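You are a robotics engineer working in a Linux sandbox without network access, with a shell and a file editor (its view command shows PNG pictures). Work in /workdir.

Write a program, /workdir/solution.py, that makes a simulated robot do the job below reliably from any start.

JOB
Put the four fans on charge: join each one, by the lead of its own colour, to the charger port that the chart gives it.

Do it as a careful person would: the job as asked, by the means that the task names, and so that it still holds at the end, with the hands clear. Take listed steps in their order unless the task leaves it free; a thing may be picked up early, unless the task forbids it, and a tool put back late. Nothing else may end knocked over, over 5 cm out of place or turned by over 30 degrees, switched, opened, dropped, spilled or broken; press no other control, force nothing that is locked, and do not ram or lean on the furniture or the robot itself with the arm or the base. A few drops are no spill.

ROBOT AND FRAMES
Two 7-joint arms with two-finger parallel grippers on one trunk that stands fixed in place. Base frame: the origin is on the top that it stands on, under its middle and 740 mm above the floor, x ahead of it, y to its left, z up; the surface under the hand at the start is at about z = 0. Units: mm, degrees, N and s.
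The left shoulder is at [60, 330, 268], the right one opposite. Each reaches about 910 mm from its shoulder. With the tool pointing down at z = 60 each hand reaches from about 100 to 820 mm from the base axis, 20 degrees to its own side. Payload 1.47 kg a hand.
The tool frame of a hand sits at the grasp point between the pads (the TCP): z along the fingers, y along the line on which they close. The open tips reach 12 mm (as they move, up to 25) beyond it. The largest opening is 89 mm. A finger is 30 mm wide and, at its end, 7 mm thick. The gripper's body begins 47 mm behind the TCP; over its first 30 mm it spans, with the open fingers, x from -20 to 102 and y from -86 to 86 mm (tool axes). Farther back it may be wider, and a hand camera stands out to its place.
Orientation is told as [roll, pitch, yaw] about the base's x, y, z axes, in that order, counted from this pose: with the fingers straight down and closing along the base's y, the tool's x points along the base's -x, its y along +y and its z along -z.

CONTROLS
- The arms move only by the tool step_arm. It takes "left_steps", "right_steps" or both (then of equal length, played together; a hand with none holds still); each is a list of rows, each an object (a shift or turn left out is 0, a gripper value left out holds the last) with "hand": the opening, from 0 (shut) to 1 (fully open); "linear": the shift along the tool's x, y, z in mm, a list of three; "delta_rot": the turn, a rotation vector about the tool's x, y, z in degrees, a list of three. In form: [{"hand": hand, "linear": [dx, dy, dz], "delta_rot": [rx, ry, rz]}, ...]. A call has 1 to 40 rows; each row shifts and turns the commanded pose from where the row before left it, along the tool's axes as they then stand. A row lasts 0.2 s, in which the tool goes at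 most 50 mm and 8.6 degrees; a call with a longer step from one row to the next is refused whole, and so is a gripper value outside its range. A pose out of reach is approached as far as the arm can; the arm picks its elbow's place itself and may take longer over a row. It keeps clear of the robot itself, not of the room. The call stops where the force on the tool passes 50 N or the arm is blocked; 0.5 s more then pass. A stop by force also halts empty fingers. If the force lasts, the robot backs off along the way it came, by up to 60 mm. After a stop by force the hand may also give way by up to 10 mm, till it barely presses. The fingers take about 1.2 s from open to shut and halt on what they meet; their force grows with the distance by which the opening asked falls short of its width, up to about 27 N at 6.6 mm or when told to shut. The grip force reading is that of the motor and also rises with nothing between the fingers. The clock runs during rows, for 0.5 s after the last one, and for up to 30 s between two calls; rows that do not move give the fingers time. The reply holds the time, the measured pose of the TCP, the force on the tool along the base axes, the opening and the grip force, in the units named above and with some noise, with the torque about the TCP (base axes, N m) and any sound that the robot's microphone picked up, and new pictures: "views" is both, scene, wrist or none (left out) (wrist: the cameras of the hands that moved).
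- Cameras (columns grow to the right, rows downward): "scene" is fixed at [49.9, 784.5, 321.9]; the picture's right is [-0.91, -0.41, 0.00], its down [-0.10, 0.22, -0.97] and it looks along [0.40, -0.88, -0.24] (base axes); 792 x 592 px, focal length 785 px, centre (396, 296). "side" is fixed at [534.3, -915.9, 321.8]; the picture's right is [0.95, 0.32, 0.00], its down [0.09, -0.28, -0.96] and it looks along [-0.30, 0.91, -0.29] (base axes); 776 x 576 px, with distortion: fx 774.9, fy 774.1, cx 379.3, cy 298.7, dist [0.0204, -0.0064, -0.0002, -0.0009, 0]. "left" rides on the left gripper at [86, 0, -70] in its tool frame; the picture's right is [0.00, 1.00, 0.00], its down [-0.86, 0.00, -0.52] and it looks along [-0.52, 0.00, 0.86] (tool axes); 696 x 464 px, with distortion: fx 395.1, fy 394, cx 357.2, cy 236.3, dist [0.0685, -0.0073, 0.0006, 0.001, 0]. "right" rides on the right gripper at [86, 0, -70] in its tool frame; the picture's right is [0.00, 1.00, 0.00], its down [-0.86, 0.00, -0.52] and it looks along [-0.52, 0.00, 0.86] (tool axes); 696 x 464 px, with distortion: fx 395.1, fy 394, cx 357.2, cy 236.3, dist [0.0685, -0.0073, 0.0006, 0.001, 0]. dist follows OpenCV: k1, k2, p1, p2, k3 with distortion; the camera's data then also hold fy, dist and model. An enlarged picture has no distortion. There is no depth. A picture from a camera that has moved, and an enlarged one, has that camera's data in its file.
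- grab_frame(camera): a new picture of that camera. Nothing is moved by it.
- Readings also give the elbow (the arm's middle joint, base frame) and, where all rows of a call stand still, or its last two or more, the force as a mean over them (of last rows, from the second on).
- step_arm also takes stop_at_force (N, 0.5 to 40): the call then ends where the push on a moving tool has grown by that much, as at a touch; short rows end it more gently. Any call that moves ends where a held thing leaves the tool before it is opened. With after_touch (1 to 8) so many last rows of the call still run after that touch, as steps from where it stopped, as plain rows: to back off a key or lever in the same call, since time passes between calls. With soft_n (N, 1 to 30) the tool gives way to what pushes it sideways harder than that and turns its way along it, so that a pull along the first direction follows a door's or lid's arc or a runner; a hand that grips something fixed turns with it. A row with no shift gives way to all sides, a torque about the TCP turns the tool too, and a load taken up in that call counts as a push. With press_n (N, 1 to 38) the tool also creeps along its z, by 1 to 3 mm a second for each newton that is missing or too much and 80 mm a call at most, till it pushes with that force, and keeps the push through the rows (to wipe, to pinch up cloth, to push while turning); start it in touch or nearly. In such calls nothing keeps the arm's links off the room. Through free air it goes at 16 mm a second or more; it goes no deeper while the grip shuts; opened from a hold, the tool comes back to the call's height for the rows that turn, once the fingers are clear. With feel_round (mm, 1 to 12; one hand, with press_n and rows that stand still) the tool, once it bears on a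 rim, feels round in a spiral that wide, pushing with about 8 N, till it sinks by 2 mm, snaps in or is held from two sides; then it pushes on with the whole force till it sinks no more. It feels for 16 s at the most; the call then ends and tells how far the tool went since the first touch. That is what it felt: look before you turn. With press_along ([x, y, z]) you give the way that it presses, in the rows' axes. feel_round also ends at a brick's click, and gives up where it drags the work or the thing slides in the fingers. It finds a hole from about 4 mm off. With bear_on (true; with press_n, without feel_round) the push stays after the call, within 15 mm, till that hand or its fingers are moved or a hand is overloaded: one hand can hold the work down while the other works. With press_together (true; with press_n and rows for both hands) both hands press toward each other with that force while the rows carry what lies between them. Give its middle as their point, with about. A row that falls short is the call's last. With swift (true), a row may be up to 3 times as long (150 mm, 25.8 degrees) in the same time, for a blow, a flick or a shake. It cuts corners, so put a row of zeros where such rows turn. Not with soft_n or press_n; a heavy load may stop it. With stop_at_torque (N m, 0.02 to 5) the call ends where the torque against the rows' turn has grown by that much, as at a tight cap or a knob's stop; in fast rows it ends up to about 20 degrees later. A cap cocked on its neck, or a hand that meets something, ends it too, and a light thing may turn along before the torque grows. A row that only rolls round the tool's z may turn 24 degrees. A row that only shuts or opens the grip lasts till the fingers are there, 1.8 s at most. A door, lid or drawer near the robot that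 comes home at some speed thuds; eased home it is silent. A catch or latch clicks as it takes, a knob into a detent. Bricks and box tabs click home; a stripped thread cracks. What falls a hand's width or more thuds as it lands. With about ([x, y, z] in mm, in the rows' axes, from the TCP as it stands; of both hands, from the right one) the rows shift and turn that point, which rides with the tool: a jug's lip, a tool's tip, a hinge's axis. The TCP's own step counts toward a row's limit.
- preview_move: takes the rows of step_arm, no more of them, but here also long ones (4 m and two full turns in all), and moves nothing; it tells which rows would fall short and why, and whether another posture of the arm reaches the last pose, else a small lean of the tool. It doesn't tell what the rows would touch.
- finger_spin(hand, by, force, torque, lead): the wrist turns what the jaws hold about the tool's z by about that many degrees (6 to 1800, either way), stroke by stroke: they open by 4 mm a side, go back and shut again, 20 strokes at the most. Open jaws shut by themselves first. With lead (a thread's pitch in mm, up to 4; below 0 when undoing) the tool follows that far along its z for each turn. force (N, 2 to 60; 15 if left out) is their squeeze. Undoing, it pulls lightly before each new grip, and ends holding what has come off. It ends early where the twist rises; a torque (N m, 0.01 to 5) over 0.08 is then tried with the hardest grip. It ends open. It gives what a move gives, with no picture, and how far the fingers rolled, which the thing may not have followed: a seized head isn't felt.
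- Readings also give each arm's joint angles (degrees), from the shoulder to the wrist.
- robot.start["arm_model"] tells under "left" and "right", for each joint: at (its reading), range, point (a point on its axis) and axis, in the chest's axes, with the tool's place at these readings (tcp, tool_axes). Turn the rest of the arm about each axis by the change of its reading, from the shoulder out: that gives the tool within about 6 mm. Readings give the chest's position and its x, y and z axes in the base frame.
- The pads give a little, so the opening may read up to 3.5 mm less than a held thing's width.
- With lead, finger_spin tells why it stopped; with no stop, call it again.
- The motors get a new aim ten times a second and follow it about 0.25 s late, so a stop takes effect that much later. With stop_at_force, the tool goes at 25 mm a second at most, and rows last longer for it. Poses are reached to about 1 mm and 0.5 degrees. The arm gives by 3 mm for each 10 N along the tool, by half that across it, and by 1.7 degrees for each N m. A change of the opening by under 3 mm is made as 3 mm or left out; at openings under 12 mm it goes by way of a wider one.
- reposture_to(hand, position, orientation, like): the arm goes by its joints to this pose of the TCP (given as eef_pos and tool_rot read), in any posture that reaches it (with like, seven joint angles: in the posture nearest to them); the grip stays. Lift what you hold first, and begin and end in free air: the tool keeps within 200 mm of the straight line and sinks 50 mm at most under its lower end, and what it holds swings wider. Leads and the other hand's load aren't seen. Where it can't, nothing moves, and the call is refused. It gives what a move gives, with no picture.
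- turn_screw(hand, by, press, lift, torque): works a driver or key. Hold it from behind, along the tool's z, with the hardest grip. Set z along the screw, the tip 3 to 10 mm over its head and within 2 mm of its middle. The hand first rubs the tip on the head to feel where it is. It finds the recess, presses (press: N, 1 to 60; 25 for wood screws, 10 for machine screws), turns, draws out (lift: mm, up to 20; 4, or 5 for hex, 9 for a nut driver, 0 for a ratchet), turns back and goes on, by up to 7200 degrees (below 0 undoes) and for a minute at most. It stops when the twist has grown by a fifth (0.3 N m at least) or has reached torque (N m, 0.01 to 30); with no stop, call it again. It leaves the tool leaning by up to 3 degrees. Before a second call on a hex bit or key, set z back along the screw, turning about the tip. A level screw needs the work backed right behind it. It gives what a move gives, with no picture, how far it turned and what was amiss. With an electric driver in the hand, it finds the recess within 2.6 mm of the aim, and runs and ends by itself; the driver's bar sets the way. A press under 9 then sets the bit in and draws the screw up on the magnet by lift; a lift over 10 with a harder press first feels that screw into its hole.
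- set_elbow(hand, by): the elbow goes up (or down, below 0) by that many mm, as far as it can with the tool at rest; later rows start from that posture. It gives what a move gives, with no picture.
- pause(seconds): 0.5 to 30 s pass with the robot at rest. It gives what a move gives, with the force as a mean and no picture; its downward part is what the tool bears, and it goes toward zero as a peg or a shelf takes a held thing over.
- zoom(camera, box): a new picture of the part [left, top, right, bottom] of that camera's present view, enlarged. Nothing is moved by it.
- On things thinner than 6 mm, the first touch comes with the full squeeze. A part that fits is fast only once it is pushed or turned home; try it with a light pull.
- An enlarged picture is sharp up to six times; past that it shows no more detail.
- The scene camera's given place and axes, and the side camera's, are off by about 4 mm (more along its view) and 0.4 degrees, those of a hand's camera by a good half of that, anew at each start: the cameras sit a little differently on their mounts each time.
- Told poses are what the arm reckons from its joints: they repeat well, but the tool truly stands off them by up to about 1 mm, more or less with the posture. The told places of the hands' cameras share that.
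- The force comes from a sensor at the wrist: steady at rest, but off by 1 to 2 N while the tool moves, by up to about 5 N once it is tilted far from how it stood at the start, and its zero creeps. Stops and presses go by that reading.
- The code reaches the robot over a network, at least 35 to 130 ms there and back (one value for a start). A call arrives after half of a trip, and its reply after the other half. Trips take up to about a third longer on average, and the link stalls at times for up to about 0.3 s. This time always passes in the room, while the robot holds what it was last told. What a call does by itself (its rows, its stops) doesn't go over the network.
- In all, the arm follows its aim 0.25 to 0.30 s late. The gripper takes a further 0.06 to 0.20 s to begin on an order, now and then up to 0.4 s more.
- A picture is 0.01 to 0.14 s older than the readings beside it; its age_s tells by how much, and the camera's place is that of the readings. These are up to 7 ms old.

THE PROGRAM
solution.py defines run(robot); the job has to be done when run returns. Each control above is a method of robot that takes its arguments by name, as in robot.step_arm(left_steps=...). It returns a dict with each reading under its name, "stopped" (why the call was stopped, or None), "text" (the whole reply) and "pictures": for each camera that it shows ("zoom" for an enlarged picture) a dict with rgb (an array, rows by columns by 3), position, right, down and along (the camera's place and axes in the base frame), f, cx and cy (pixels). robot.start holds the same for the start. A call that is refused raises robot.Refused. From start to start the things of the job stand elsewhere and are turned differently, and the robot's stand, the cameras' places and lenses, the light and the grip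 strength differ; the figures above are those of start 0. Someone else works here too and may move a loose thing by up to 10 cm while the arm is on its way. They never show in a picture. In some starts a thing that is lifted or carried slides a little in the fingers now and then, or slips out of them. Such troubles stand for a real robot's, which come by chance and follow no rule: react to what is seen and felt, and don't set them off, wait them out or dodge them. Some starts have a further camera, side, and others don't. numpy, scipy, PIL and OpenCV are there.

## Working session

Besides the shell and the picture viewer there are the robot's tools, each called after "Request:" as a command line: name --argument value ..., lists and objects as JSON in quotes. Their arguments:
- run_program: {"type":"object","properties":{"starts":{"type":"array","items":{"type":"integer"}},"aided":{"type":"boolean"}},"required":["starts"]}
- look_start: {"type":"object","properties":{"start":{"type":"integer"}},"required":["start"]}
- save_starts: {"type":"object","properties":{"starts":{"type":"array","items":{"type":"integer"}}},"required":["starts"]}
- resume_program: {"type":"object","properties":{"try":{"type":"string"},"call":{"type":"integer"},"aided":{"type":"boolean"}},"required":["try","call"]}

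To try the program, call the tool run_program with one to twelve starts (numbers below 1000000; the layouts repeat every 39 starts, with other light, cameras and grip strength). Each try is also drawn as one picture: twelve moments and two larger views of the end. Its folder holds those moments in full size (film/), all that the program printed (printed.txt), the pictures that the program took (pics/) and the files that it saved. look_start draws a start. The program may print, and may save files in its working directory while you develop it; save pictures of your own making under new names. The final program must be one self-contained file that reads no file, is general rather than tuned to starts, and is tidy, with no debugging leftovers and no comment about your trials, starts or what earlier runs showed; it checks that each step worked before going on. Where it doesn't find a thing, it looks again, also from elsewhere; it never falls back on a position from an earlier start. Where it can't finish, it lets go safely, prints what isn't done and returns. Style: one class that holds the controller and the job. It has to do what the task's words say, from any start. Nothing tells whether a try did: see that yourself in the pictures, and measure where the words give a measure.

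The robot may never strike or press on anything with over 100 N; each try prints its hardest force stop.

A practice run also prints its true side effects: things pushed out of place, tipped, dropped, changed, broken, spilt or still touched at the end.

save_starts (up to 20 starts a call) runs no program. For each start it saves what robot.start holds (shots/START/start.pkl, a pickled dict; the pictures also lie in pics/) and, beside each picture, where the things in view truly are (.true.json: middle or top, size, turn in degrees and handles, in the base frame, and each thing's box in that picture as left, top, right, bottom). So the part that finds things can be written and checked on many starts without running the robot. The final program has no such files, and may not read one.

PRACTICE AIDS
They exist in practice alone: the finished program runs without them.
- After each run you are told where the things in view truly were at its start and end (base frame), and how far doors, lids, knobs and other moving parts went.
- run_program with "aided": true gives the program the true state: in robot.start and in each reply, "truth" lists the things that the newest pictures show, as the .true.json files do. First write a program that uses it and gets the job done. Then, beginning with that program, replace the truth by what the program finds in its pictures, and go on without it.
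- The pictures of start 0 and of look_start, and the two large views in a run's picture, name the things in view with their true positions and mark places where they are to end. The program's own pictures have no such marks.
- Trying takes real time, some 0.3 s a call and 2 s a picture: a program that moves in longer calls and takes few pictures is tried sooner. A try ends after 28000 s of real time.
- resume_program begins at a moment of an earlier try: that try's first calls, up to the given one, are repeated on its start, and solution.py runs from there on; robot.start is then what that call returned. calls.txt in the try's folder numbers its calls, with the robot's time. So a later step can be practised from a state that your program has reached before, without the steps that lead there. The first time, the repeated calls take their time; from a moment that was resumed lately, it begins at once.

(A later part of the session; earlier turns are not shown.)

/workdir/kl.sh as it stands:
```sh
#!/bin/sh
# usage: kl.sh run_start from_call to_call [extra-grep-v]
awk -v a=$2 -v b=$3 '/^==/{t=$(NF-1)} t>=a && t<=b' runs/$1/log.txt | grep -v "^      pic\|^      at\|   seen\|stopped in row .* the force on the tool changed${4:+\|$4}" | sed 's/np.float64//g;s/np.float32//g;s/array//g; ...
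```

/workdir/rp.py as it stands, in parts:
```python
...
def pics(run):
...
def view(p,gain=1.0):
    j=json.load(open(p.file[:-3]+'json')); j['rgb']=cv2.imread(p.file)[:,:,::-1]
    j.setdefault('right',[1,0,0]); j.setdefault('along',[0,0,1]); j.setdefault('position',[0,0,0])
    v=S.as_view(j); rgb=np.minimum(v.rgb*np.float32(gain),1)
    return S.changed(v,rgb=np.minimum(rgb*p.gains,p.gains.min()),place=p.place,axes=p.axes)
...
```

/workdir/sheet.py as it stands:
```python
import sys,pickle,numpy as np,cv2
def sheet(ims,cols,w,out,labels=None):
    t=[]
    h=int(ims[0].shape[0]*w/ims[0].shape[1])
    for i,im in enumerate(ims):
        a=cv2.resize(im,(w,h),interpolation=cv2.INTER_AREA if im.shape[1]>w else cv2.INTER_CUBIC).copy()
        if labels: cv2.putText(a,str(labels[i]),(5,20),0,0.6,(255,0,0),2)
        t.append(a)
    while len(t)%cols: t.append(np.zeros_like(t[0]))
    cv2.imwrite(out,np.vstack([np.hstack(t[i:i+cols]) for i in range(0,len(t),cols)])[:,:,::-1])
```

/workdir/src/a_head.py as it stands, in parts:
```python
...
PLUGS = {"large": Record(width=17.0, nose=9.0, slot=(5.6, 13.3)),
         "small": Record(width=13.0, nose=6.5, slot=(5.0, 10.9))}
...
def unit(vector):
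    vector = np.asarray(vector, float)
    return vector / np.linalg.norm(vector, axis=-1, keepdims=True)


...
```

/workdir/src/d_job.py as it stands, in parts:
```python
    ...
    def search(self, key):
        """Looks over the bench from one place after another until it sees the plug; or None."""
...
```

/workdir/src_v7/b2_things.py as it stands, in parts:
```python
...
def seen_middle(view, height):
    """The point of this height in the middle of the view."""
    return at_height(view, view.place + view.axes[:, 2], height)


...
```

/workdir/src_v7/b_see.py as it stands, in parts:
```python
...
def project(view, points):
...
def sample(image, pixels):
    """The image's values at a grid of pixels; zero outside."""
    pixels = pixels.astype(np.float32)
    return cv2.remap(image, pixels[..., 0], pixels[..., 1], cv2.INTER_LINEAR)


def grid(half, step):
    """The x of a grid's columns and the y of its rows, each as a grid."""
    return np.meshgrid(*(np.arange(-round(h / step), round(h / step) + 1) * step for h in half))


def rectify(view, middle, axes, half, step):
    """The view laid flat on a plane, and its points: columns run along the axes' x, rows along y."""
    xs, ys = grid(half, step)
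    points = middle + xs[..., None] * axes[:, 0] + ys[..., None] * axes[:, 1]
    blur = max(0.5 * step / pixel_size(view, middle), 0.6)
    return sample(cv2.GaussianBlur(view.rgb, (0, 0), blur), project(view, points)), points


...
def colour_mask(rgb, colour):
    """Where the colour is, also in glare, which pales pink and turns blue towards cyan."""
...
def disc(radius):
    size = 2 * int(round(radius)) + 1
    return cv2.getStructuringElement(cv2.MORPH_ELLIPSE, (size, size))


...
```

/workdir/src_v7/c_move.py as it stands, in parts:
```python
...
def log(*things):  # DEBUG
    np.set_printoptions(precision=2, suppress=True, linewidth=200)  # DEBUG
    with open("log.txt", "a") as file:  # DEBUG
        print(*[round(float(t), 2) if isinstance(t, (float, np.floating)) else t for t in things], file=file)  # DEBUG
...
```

View /workdir/runs/032_start146/film.png

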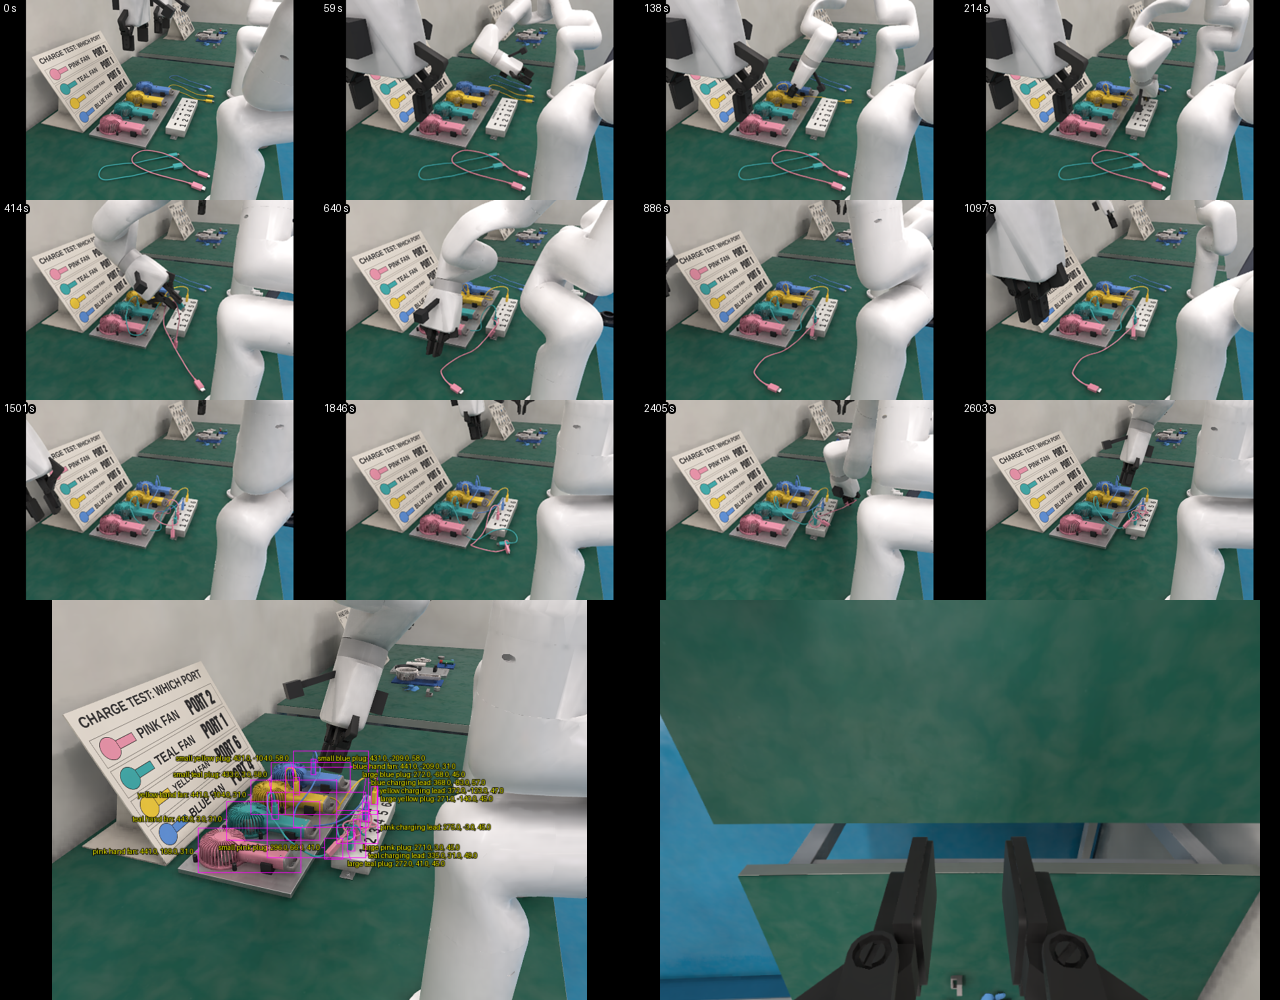

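```bash
cd /workdir; n=$(grep -n "pushed .* True 0.62" runs/032_start211/log.txt | cut -d: -f1); echo $n; sed -n "$((n-42)),$((n+6))p" runs/032_start211/log.txt | grep -v "^      pic\|^      at" | cut -c1-170;  python - $n <<'E'
import rp,cv2,sys
from sheet import sheet
n=int(sys.argv[1])
A=list(rp.pics('032_start211'))
P=[p for p in A if p.line<n][-4:]+[p for p in A if p.line>n and 'inspect' in p.next and "'teal', 'small'" in p.next][:2]
sheet([cv2.imread(p.file)[:,:,::-1] for p in P],3,520,'v/o.png',[p.next[3:40] for p in P])
E
```

```text
615
      feed -2.0 [-1.74  0.15  7.68] [ 0.2  0.2 -0.1] 
      feed -2.0 [-1.54  0.25  9.78] [ 0.2  0.  -0.2] 
   pushed [ 0.  -1.1] False 0.37 0.03 9.5 0.28 [-1.54  0.25  9.78] -0.2
   push [0.  0.1] [ 0.36 -0.05  8.38]
      feed 1.0 [0.26 0.15 7.38] [ 0.  -0.1  0.1] 
      feed 1.0 [0.36 0.05 7.48] [0. 0. 0.] 
      feed 1.0 [0.66 0.05 6.78] [ 0.4 -0.2  1.2] 
      feed 1.0 [ 0.66 -0.05  6.18] [0.2 0.1 3.2] 
      feed 1.0 [ 0.86 -0.25  5.88] [0.  1.2 5. ] 
      feed 1.0 [ 0.96 -0.25  5.58] [-0.4  1.4  7.2] 
      feed -2.16 [0.66 0.25 6.28] [-0.3 -1.4  2.1] 
      feed -2.0 [0.86 0.65 7.18] [0.  0.5 0.7] 
      feed -2.0 [0.66 0.35 9.18] [0.1 0.  0. ] 
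   pushed [0.  0.1] False 0.04 0.93 7.2 -0.92 [0.66 0.35 9.18] 0.0
   push [ 0.  -2.3] [-2.44  0.35  9.18]
      feed 1.0 [-2.44  0.35  7.98] [0.1 0.1 0. ] 
      feed 1.0 [-2.54  0.25  6.88] [ 0.2 -0.2  0.2] 
      feed 1.0 [-2.34  0.15  6.78] [-0.1  0.2  2.9] 
      feed 1.0 [-2.14  0.05  6.78] [-0.6  1.2  5.5] 
      feed 1.0 [-2.04  0.05  6.68] [-1.3  1.9  8.2] 
      feed -2.46 [-3.04  1.25  6.88] [ 0.6 -0.3  0.7] 
      feed -2.0 [-3.44  0.05  8.78] [ 0.1  0.  -0.2] 
   pushed [ 0.  -2.3] False 0.31 0.09 8.2 0.18 [-3.44  0.05  8.78] -0.2
   push [0.  1.3] [1.36 0.75 8.28]
      feed 1.0 [1.26 0.55 7.48] [0.1 0.1 0.5] 
      feed 1.0 [1.26 0.45 7.08] [-0.3  0.4  2.2] 
      feed 1.0 [1.26 0.35 6.78] [-0.6  0.6  3.2] 
      feed 1.0 [1.26 0.45 6.08] [-0.6  0.8  4.4] 
      feed 1.0 [1.26 0.45 5.98] [0.4 0.9 5.3] 
      feed 1.0 [1.46 0.55 5.58] [-0.8 -0.1  7.4] 
      feed 1.0 [1.46 0.45 5.48] [-0.2  0.3  9.2] 
      feed 1.0 [1.26 0.45 4.38] [-0.4  0.5 10.1] 
      feed 1.0 [1.36 0.35 3.98] [-0.7  0.9 11.2] 
      feed 1.0 [1.46 0.35 3.88] [-0.7  1.2 11.9] 
      feed 1.0 [1.56 0.45 3.58] [-1.3  0.1 13.8] 
      feed 1.0 [1.66 0.45 3.28] [-1.9  0.3 15.5] 
      # 840 step_arm ['heard: snap'] None
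      feed 1.0 [1.26 0.55 1.98] [-0.9  0.7 15.2] SNAP
      feed -4.0 [0.96 0.85 3.28] [ 1.4 -2.   7.5] 
      feed -2.25 [0.96 0.95 3.58] [ 0.9 -1.5  4.3] 
      feed -1.29 [0.86 0.95 3.68] [ 1.6 -2.4  2.2] 
      feed -1.0 [0.66 1.35 3.98] [ 1.8 -2.5  0.3] 
   pushed [0.  1.3] True 0.62 1.47 15.5 -4.52 [0.66 1.35 3.98] 0.3
   depth 0.7 {'left': np.float64(-0.0239006040047407), 'right': np.float64(-0.17028831812391407)}
== ('teal', 'large') 847 1500.2 275.36
   seen teal large True [157.57 276.37   4.5 ] 91.6 [1.   0.57]
   plan left 27.0 1.26 [154.  29. -79. 152.   3.  83. 150.] [104. -26. -43. 147.   8.  65.  61.]
```

View /workdir/v/o.png

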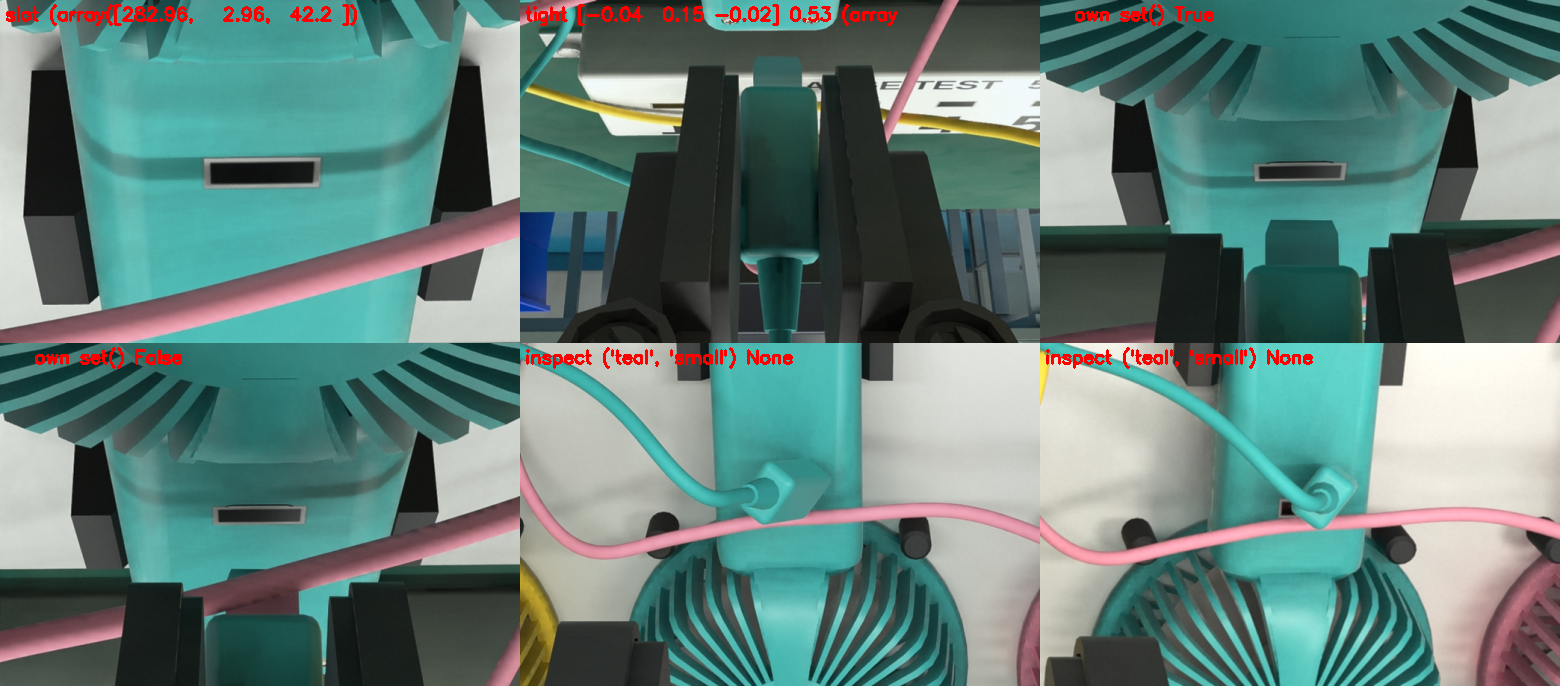

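```bash
cd /workdir; grep -l "heard: pop" runs/*/log.txt | wc -l; grep -n "heard: pop" runs/*/log.txt | cut -c1-140 | head -40
```

```text
9
runs/009_start0/log.txt:323:      # 275 reposture_to ['heard: pop'] None
runs/009_start2/log.txt:576:      # 439 reposture_to ['heard: pop'] None
runs/014_start0/log.txt:291:      # 303 step_arm ['heard: pop'] None
runs/014_start0/log.txt:537:      # 573 step_arm ['heard: pop'] None
runs/014_start2/log.txt:1230:      # 1343 reposture_to ['heard: pop'] None
runs/014_start8/log.txt:619:      # 662 reposture_to ['heard: pop'] None
runs/016_start8/log.txt:542:      # 569 reposture_to ['heard: pop'] None
runs/028_start94/log.txt:548:      # 675 step_arm ['heard: pop'] stopped in row 36 (left hand): the force on the tool changed by as much as 
runs/032_start146/log.txt:925:      # 1145 step_arm ['heard: pop'] stopped in row 37 (right hand): the force on the tool changed by as much 
runs/032_start146/log.txt:995:      # 1228 step_arm ['heard: pop'] None
runs/032_start211/log.txt:816:      # 1127 reposture_to ['heard: pop'] None
```

```bash
cd /workdir; cat > m61.py <<'E'
import glob,re,numpy as np,cv2,rp,solution as S,pickle
from sheet import sheet
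out=[]
for d in sorted(glob.glob('runs/0[23][0-9]_start*')):
    run=d.split('/')[1]
    if int(run[:3])<27: continue
    L=open(d+'/log.txt').read().split('\n')
    for p in rp.pics(run):
        if not p.next.startswith('      own'): continue
        after=[l for l in L[p.line+2:p.line+6] if not l.startswith('      #')]
        if not (after and after[0].startswith('   push ')): continue
        sock=next(l for l in L[p.line::-1] if l.startswith('   socket'))
        place=np.array(re.search(r'\[(.*?)\]',sock).group(1).split(),float)
        res=next((l for l in L[p.line:] if (l.startswith('   pushed') and 'True' in l) or l.startswith('==') or l.startswith('   sweep')),'')
        v=rp.view(p)
        toward=S.unit((v.place-place)*[1,1,0]); side=np.cross(S.UP,toward)
        nose=S.PLUGS[p.key[1]].nose
        xs,zs=S.grid((8,(nose+4)/2),0.25)
        pts=place+xs[...,None]*side+(zs[...,None]+(nose+4)/2+2)*S.UP
        px=S.project(v,pts); bl=cv2.GaussianBlur(v.rgb,(0,0),1.5)
        f={c:float(S.sample(np.float32(S.colour_mask(bl,c)),px).mean()) for c in S.COLOURS if c!=p.key[0]}
        out.append((run,p.key,p.file,max(f.values()),max(f,key=f.get),res[:90]))
print(len(out))
bad=[o for o in out if o[3]>0.03]
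for o in bad: print(o[0],o[1],round(o[3],2),o[4],o[5])
sheet([cv2.imread(o[2])[:,:,::-1] for o in bad[:30]],6,270,'v/o.png',[f"{o[0][4:]} {o[3]:.2f}" for o in bad[:30]])
E
python m61.py
```

```text
393
027_start39 ('pink', 'large') 0.11 teal    pushed [0.   0.41] True -2.17 1.99 15.0 -10.32 [-0.25  0.12 -1.22] 0.9
027_start47 ('blue', 'large') 0.13 yellow    pushed [ 0.   -1.27] True -1.34 1.73 15.0 -9.56 [-1.12  0.06 -0.36] -0.1
027_start50 ('blue', 'large') 0.26 yellow    pushed [ 0.   -1.49] True -1.03 1.72 15.4 -9.48 [-1.48  0.15 -0.38] -0.4
027_start55 ('teal', 'small') 0.12 blue    pushed [ 0.   -0.56] True 1.01 1.12 16.0 -6.04 [-0.97  0.48  0.36] -0.1
027_start56 ('blue', 'large') 0.23 yellow    pushed [ 0.   -0.18] True -1.09 1.65 15.4 -7.99 [-1.19 -1.08  1.41] 1.0
027_start64 ('blue', 'large') 0.36 yellow    pushed [ 0.  -0.7] True -1.47 2.04 13.7 -9.39 [-0.36  0.11 -0.29] -0.2
027_start66 ('teal', 'small') 0.07 pink    pushed [ 0.  -0.7] True 0.51 1.71 14.1 -6.62 [0.35 0.2  0.28] 1.1
027_start67 ('blue', 'large') 0.46 yellow    pushed [0.   0.85] True -1.45 1.92 15.2 -9.85 [-0.21 -0.15 -0.65] 0.4
028_start102 ('blue', 'large') 0.33 yellow    pushed [ 0.   -1.35] True -1.89 1.92 13.3 -9.29 [-0.88 -0.18 -0.29] -0.7
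028_start80 ('blue', 'large') 0.31 yellow    pushed [ 0.  -1.8] True -1.89 2.25 14.5 -10.25 [-1.81 -0.79 -1.15] -0.7
028_start81 ('teal', 'small') 0.05 pink    pushed [ 0.   -0.71] True -0.6 1.33 15.7 -7.39 [ 0.73  0.09 -0.69] 0.0
028_start91 ('blue', 'large') 0.3 yellow    pushed [ 0.   -1.31] True -1.72 2.06 15.3 -9.56 [-1.46 -0.03 -0.46] 0.8
028_start94 ('teal', 'small') 0.48 blue    pushed [0.   0.15] True 0.24 1.64 14.1 -6.74 [-1.    0.33 -0.24] 0.3
028_start94 ('teal', 'large') 0.38 pink    pushed [ 0.   -0.54] True -1.2 1.62 15.1 -9.08 [-0.91 -0.3   0.12] 0.4
028_start94 ('yellow', 'small') 0.43 blue    pushed [ 0.   -4.36] True -1.59 1.34 15.6 -7.88 [-0.2   4.73 -1.08] 0.4
028_start99 ('teal', 'small') 0.42 blue    pushed [ 0.   -0.91] True 0.22 1.47 16.4 -5.47 [-1.77  0.52  1.53] 0.6
029_start122 ('teal', 'small') 0.05 pink    sweep [-21.2  -21.23  -0.  ] True 0.12 [-20.97 -21.33  -0.78] [ 0.1  0.  -0.9]
029_start122 ('teal', 'small') 0.06 pink    sweep [-0.28 30.    0.  ] False 1.0 [-0.   30.28  2.48] [ 0.1 -0.1 -0.8]
029_start122 ('teal', 'small') 0.1 pink    sweep [-21.2   21.22   0.  ] True 0.61 [-20.94  20.84   0.91] [ 0.3 -0.7 -1.2]
029_start122 ('teal', 'small') 0.16 pink    pushed [ 0.   -0.64] True -0.06 1.74 19.3 -7.63 [-1.01  0.26 -0.53] 0.9
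029_start124 ('blue', 'large') 0.09 yellow    pushed [ 0.   -0.71] True -1.51 1.73 15.2 -9.88 [-0.57 -0.3  -0.78] 0.2
029_start127 ('teal', 'small') 0.2 blue    pushed [ 0.   -0.23] True 0.77 1.38 15.7 -6.61 [-0.8   0.61  0.19] 0.5
029_start133 ('teal', 'small') 0.13 pink    pushed [ 0.   -0.56] True 1.1 1.6 16.4 -6.23 [-2.15  0.18  1.07] -0.9
029_start143 ('teal', 'small') 0.06 pink    pushed [0.   0.65] True -1.07 1.21 15.0 -8.01 [-0.97  0.25 -1.21] 0.4
029_start88 ('teal', 'small') 0.51 blue    pushed [0.   0.88] True 0.06 1.16 15.1 -7.17 [-0.67 -0.16 -0.47] 0.3
029_start88 ('teal', 'large') 0.03 pink    pushed [ 0.   -0.05] True -1.32 1.83 14.3 -9.29 [-0.04  0.13 -0.19] -0.1
029_start94 ('teal', 'small') 0.19 blue    pushed [ 0.   -0.72] True 0.5 1.77 15.4 -6.85 [-1.55 -0.16 -0.25] 0.7
032_start133 ('teal', 'small') 0.03 pink    pushed [ 0.   -0.06] True 0.01 1.62 14.7 -6.94 [-2.09  0.52 -0.34] -0.4
032_start140 ('blue', 'small') 0.08 yellow    pushed [ 0.   -0.48] True -0.12 1.79 14.9 -6.64 [-0.29 -0.57  1.86] 0.3
032_start146 ('pink', 'large') 0.32 teal    pushed [ 0.   -0.06] True -0.84 1.69 15.6 -8.67 [-0.18  0.01  0.43] -0.4
032_start156 ('pink', 'large') 0.05 yellow    pushed [0.   1.39] True -0.57 1.41 15.1 -8.78 [-1.03  0.14  0.32] -0.8
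032_start161 ('teal', 'small') 0.04 pink    pushed [ 0.   -0.94] True -0.06 1.86 14.2 -7.38 [ 0.07  0.48 -0.58] 1.2
032_start172 ('teal', 'small') 0.11 pink    pushed [ 0.  -0.1] True 0.03 1.46 13.8 -6.55 [-0.7   1.24  0.05] -0.4
032_start211 ('teal', 'small') 0.36 pink    pushed [0.  1.3] True 0.62 1.47 15.5 -4.52 [0.66 1.35 3.98] 0.3
032_start211 ('teal', 'large') 0.06 yellow    pushed [ 0.   -0.02] True -2.09 1.5 16.0 -10.06 [-1.16  0.29 -0.96] -0.3
032_start211 ('blue', 'large') 0.35 teal    pushed [ 0.   -0.99] True -0.64 1.8 14.6 -8.43 [-0.64 -0.24  0.77] -0.2
032_start289 ('teal', 'small') 0.04 pink    pushed [ 0.   -0.45] True 0.16 1.72 14.1 -6.94 [-1.69  0.3  -0.24] 0.0
032_start289 ('yellow', 'large') 0.14 blue    pushed [ 0.   -2.03] True -1.25 1.87 12.9 -8.6 [-1.39 -0.46  0.6 ] 0.7
032_start94 ('teal', 'small') 0.17 blue    pushed [ 0.   -0.27] True -0.57 1.56 14.9 -7.55 [-0.52  0.39 -0.95] 0.3
```

View /workdir/v/o.png

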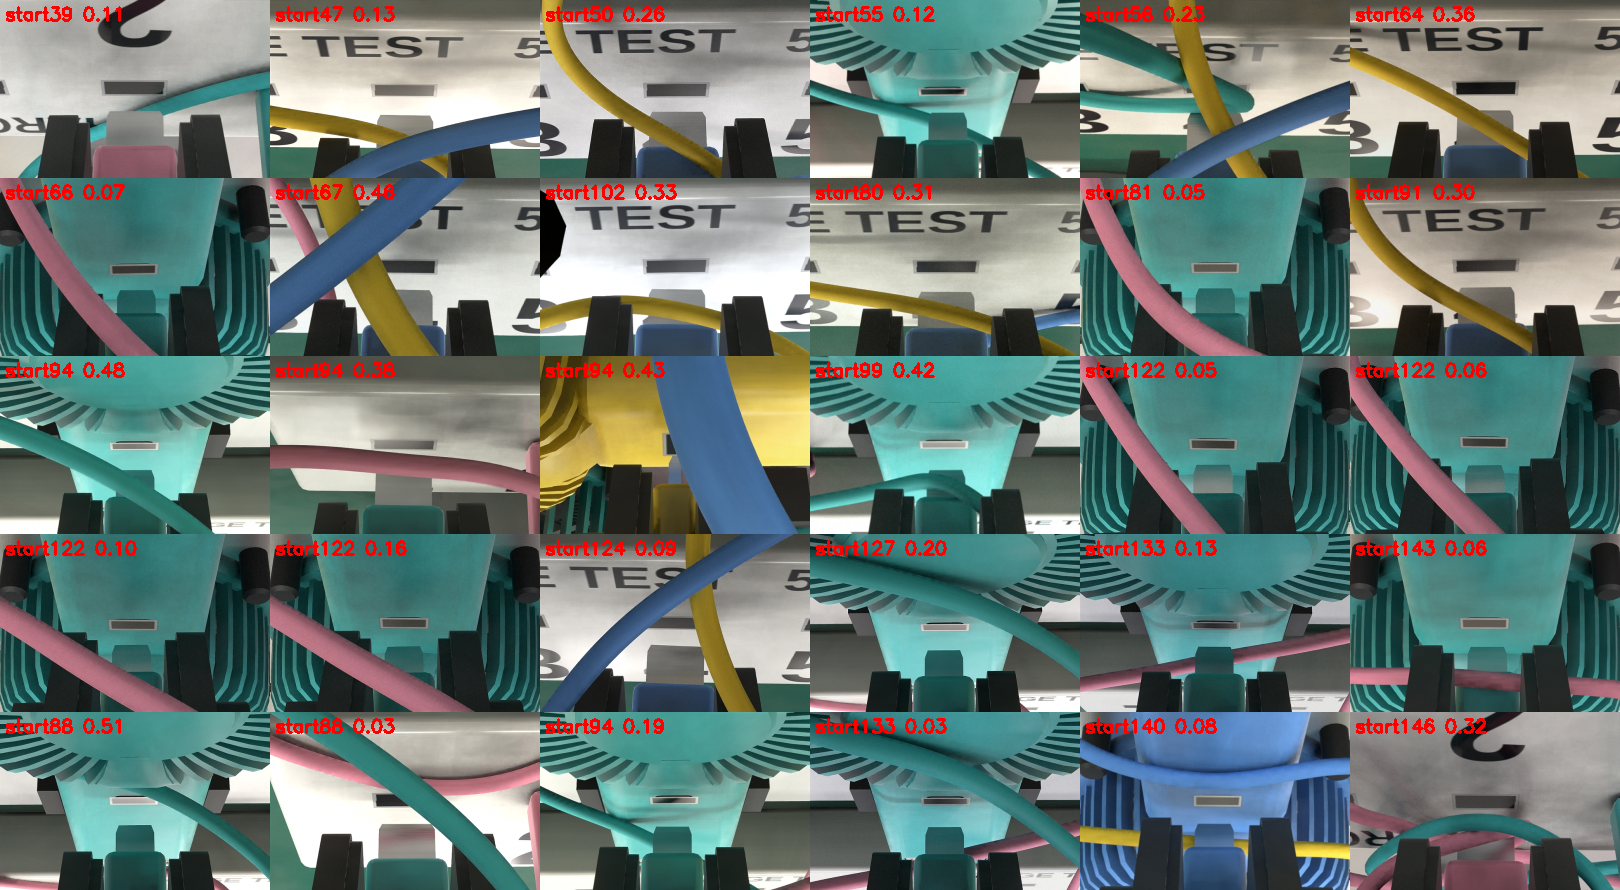

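```bash
cd /workdir; cat > m62.py <<'E'
import glob,re,numpy as np,cv2,rp,solution as S
from itertools import permutations
from sheet import sheet
done={}; ims=[]; tt=[]
for d in sorted(glob.glob('runs/0[23][0-9]_start*'),reverse=True):
    run=d.split('/')[1]; lay=int(run.split('start')[1])%39
    if int(run[:3])<27 or lay in done: continue
    done[lay]=run
for lay,run in sorted(done.items()):
    L=open('runs/'+run+'/log.txt').read().split('\n')
    order=[c[0] for c in re.findall(r"'(\w+)'",next(l for l in L if l.startswith('order')))]
    seen=set(); res=[]
    for p in rp.pics(run):
        if not p.key: continue
        side=p.key[0] in('pink','teal')
        if side in seen: continue
        seen.add(side); v=rp.view(p)
        step=0.5
        flat,pts=S.rectify(v,S.seen_middle(v,3.5),np.eye(3),(260,300),step)
        cs=('pink','teal') if side else ('yellow','blue')
        m={c:np.uint8(S.colour_mask(flat,c)) for c in cs}
        for a,b in permutations(cs):
            over=cv2.morphologyEx(m[b],cv2.MORPH_CLOSE,S.disc(8/step))&m[a]&(1-m[b])
            n,lab,st,cen=cv2.connectedComponentsWithStats(over)
            for i in range(1,n):
                c=pts[int(cen[i][1]),int(cen[i][0])]
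                if st[i,4]*step**2>1:
                    res.append((a[0]+'/'+b[0],round(st[i,4]*step**2),c[:2].round().astype(int).tolist()))
                    r,q=int(cen[i][1]),int(cen[i][0]); ims.append(np.uint8(255*flat[max(r-50,0):r+50,max(q-50,0):q+50])); tt.append(f"{lay} {res[-1][0]} {res[-1][1]}")
    print(lay,run,''.join(order),res)
ims=[cv2.resize(i,(100,100)) for i in ims]
sheet(ims[:60],10,160,'v/o.png',tt[:60])
E
python m62.py
```

```text
0 032_start156 tybp [('y/b', 98, [435, -203])]
1 027_start40 ptyb []
2 029_start119 ptyb []
3 028_start81 pytb []
5 032_start161 pytb [('p/t', 6, [447, 265]), ('p/t', 2, [397, 276]), ('b/y', 5, [329, -414])]
6 028_start84 ptyb [('y/b', 2, [378, -316]), ('b/y', 2, [304, -344]), ('b/y', 4, [257, -323])]
7 029_start124 ptyb []
8 027_start47 ytpb [('t/p', 280, [469, 102])]
9 028_start87 pytb []
10 029_start88 ptyb []
11 027_start50 ytpb []
13 032_start169 ytpb []
15 027_start54 ytpb []
16 032_start94 pytb []
17 027_start56 ytpb []
18 028_start96 ptyb [('y/b', 4, [476, -253])]
21 032_start177 pytb []
23 032_start140 ptyb [('b/y', 5, [336, -130])]
24 028_start102 ytpb []
25 027_start64 ytpb []
26 029_start143 pytb []
27 027_start66 ptyb []
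28 027_start67 pytb []
29 032_start146 ytpb [('p/t', 31, [250, 182]), ('p/t', 8, [344, 244]), ('p/t', 5, [288, 263])]
```

View /workdir/v/o.png

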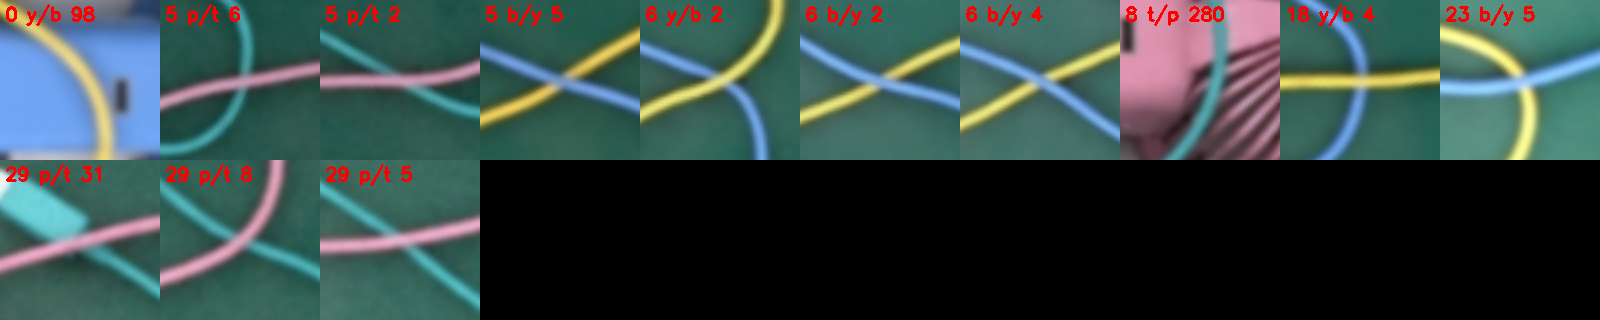

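```bash
cd /workdir; ./kl.sh 032_start146 400 1100 "feed\|plan\|spots" | cut -c1-260 | head -70; python - <<'E'
import cv2,glob
from sheet import sheet
fs=sorted(glob.glob('runs/032_start146/film/*'))
ims=[cv2.imread(f)[:,:,::-1] for f in fs]
print(ims[0].shape)
sheet([ims[i][250:580,250:650] for i in (4,5,6,7)],4,400,'v/o.png',[fs[i][-10:] for i in (4,5,6,7)])
E
```

```text
== ('pink', 'small') 331 459.2 50.46
 awkward it was not found
 pieces 2932 [214.71 75.9 3.5 ] [(([235., 91., 8.]), 31, 173), (([220., 104., 5.]), 31, -104), (([214., 50., 18.]), 32, 84), (([224., 112., 16.]), 42, -96), (([210., 35.,
 touch [ 0.06 -0.5 -4.45] [-0.7 0.2 -0.1]
 shut [-0.24 -0.4 -4.55] [-1.1 0.1 -0.5] 1.9
 lay [329.28 261. 4.5 ] -140.0 [366.4 292.15 51.3 ] True True
 laid [ 2. 2.55 -0.6 ] [-1.6 -0.7 -0.8]
SETBACK ('pink', 'small') it was not found
== ('pink', 'small') 423 639.5 98.38
 awkward it was not found
 pieces 2590 [352.19 250.38 3.5 ] [(([361., 276., 9.]), 30, -93), (([343., 220., 6.]), 30, 60), (([358., 290., 8.]), 43, -68), (([336., 208., 7.]), 46, 56), (([350., 302.
 touch [-0.02 0.21 -6.39] [-0.4 -1.2 1.6]
 shut [ 0.68 0.41 -5.89] [-1. -1.5 1.6] 1.6
 lay [416. 270. 4.5] 180.0 [461.52 270. 51.3 ] True True
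 laid [-74.72 -34.5 0.6 ] [-1.1 -1.9 1.1]
SETBACK ('pink', 'small') it was not found
== ('pink', 'small') 534 831.5 148.39
 awkward it was not found
 pieces 1953 [385.64 269.66 3.5 ] [(([379., 239., 5.]), 32, 80), (([375., 300., 9.]), 32, -57), (([374., 226., 5.]), 45, 60), (([363., 311., 8.]), 46, -35), (([351., 318.
 touch [ 0.56 -0.81 -3.66] [-1.4 -0.6 -0.4]
 shut [ 0.56 -0.71 -3.76] [-1.5 -0.5 -0.8] 1.9
 lay [416. 270. 4.5] 180.0 [461.09 270. 51.1 ] True True
 laid [-69.19 -40.1 0.9 ] [-1.4 -1.1 -1.1]
SETBACK ('pink', 'small') it was not found
== ('pink', 'small') 637 995.1 181.98
 awkward it was not found
 pieces 2038 [389.16 270.29 3.5 ] [(([381., 295., 6.]), 27, -77), (([385., 242., 5.]), 28, 83), (([374., 308., 9.]), 42, -44), (([380., 228., 5.]), 44, 59), (([363., 316.
 touch [ 0.88 -0.78 -8.44] [-1.6 -1.3 0.3]
 shut [ 0.78 -0.68 -8.44] [-1.7 -1. 0. ] 1.9
 lay [416. 270. 4.5] 180.0 [457.99 270. 51.6 ] True True
 laid [0.51 0.1 0.5 ] [-1.7 -1.5 -0.2]
SETBACK ('pink', 'small') it was not found
(400, 640, 3)
```

View /workdir/v/o.png

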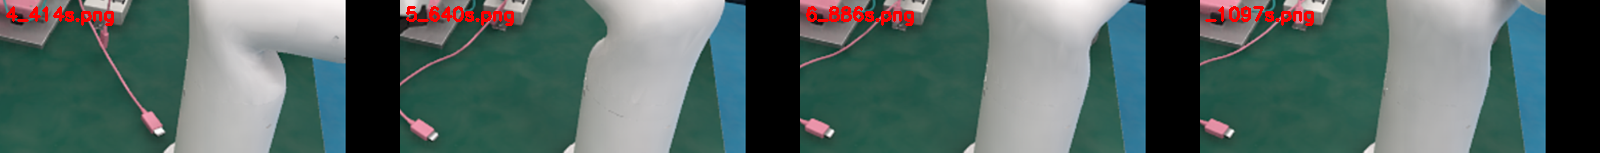

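```bash
cd /workdir; cat > m63.py <<'E'
import glob,re,collections
C=collections.Counter(); n=0
for f in sorted(glob.glob('runs/0[23][0-9]_start*/log.txt')):
    run=f.split('/')[1]
    if int(run[:3])<27: continue
    lay=int(run.split('start')[1])%39; n+=1
    T=open(f).read()
    s=re.findall(r"SETBACK \('(\w+)', '(\w+)'\) (.*)",T)
    if lay!=16:
        for c,k,w in s: C[w]+=1
    nf=[c[0]+k[0] for c,k,w in s if 'not found' in w]
    if nf or 'pieces' in T: print(run,lay,nf,T.count('   pieces'))
print(n); print(C.most_common())
E
python m63.py
```

```text
027_start55 16 [] 2
028_start101 23 ['tl'] 2
028_start94 16 ['ys', 'yl'] 11
028_start99 21 [] 3
029_start130 13 [] 1
029_start133 16 [] 1
029_start138 21 [] 3
029_start88 10 ['bs'] 2
029_start94 16 ['yl'] 6
032_start133 16 [] 1
032_start140 23 [] 1
032_start146 29 ['ps', 'ps', 'ps', 'ps', 'ps', 'ps', 'pl'] 8
032_start161 5 [] 1
032_start172 16 [] 1
032_start177 21 [] 2
032_start211 16 [] 1
032_start250 16 [] 3
032_start289 16 [] 3
032_start94 16 [] 5
49
[('no hand can take it where it lies', 39), ('a lead kept lying on its socket', 9), ('it was not found', 9), ('the fingers did not close on it', 3), ('it did not lie where it had been seen', 3), ('it slipped out of the fingers', 2), ('it did not find its way in', 2), ("something lay in the fingers' way", 1)]
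```

```bash
cd /workdir; cat > m64.py <<'E'
import glob,re,numpy as np,cv2,rp,solution as S
from sheet import sheet
out=[]
for d in sorted(glob.glob('runs/0[23][0-9]_start*')):
    run=d.split('/')[1]
    if int(run[:3])<27: continue
    L=open(d+'/log.txt').read().split('\n')
    at={}; key=None; snaps=[]
    for i,l in enumerate(L):
        if l.startswith('=='): key=tuple(re.findall(r"'(\w+)'",l))
        if l.startswith('   socket'): place=np.array(re.search(r'\[(.*?)\]',l).group(1).split(),float)
        if l.startswith('   depth'): snaps.append((i,key,place))
    for p in rp.pics(run):
        if not p.next.startswith('   inspect'): continue
        key=tuple(re.findall(r"'(\w+)'",p.next))
        place=[s[2] for s in snaps if s[0]<p.line and s[1]==key][-1]
        v=rp.view(p); half=np.array(S.PLUGS[key[1]].slot)/2
        res=[]
        for m in (-1.0,2.0):
            flat,_=S.rectify(v,place,np.eye(3),half+m,0.2)
            top=flat.max(-1); col=np.any([S.colour_mask(flat,c) for c in S.COLOURS],0)
            ref=np.percentile(S.rectify(v,place,np.eye(3),(15,15),0.5)[0].max(-1),70)
            res+= [((~col).sum()*0.04), ((~col)&(top<0.45*ref)).sum()*0.04]
        out.append((run,key,p.file,res))
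print(len(out))
a=np.array([o[3] for o in out]); print(np.percentile(a,[50,90,95,99,100],axis=0).round(1))
bad=sorted(out,key=lambda o:-o[3][3])[:12]+sorted(out,key=lambda o:-o[3][0])[:18]
for o in bad: print(o[0],o[1],np.round(o[3],1))
sheet([cv2.imread(o[2])[110:350,200:500,::-1] for o in bad],6,260,'v/o.png',[f"{o[0][9:]} {o[3][0]:.0f} {o[3][3]:.0f}" for o in bad])
E
python m64.py
```

```text
731
[[  0.    0.    7.    0. ]
 [  1.9   0.   50.4   8.4]
 [  3.7   0.   60.   11.5]
 [ 16.4   1.5  82.8  17.6]
 [ 43.3  38.8 170.5  73.3]]
032_start146 ('teal', 'large') [ 43.3  38.8 170.5  73.3]
032_start146 ('pink', 'large') [ 43.3  36.5 170.5  73.3]
028_start94 ('pink', 'large') [ 43.3  31.1 170.5  72.3]
032_start211 ('teal', 'large') [10.5  7.8 83.2 22.2]
032_start289 ('blue', 'large') [ 0.   0.  63.8 21.1]
032_start250 ('pink', 'large') [ 0.   0.  36.2 20.6]
032_start172 ('blue', 'large') [ 0.   0.  35.  17.9]
032_start250 ('pink', 'large') [ 1.3  0.  47.6 17.6]
032_start94 ('pink', 'large') [ 0.   0.  43.3 17.6]
032_start211 ('blue', 'large') [ 0.   0.  35.6 17.2]
028_start96 ('pink', 'large') [ 0.   0.  50.2 16.9]
029_start119 ('pink', 'large') [ 0.   0.  29.  16.7]
028_start94 ('pink', 'large') [ 43.3  31.1 170.5  72.3]
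032_start146 ('teal', 'large') [ 43.3  38.8 170.5  73.3]
032_start146 ('pink', 'large') [ 43.3  36.5 170.5  73.3]
032_start161 ('teal', 'large') [21.4  0.  83.7  0. ]
028_start81 ('teal', 'large') [20.8  0.  83.   0. ]
029_start138 ('teal', 'large') [17.9  3.2 94.   7.8]
028_start83 ('teal', 'large') [16.8  0.  77.3  0. ]
032_start161 ('pink', 'large') [16.6  0.  74.6  0. ]
032_start161 ('pink', 'large') [16.   0.  83.8  0. ]
032_start94 ('yellow', 'large') [14.4  0.9 82.2  0.9]
028_start83 ('teal', 'large') [14.   0.  66.6  0.6]
027_start65 ('teal', 'large') [12.4  0.  56.9  0. ]
032_start211 ('teal', 'large') [10.5  7.8 83.2 22.2]
028_start81 ('yellow', 'large') [10.4  0.  68.1  0. ]
032_start161 ('teal', 'large') [10.4  0.  60.3  0. ]
027_start50 ('teal', 'large') [10.4  0.  52.4  0. ]
027_start50 ('blue', 'large') [10.   0.8 41.2  1.7]
029_start138 ('teal', 'large') [ 9.5  0.  77.2  0.2]
```

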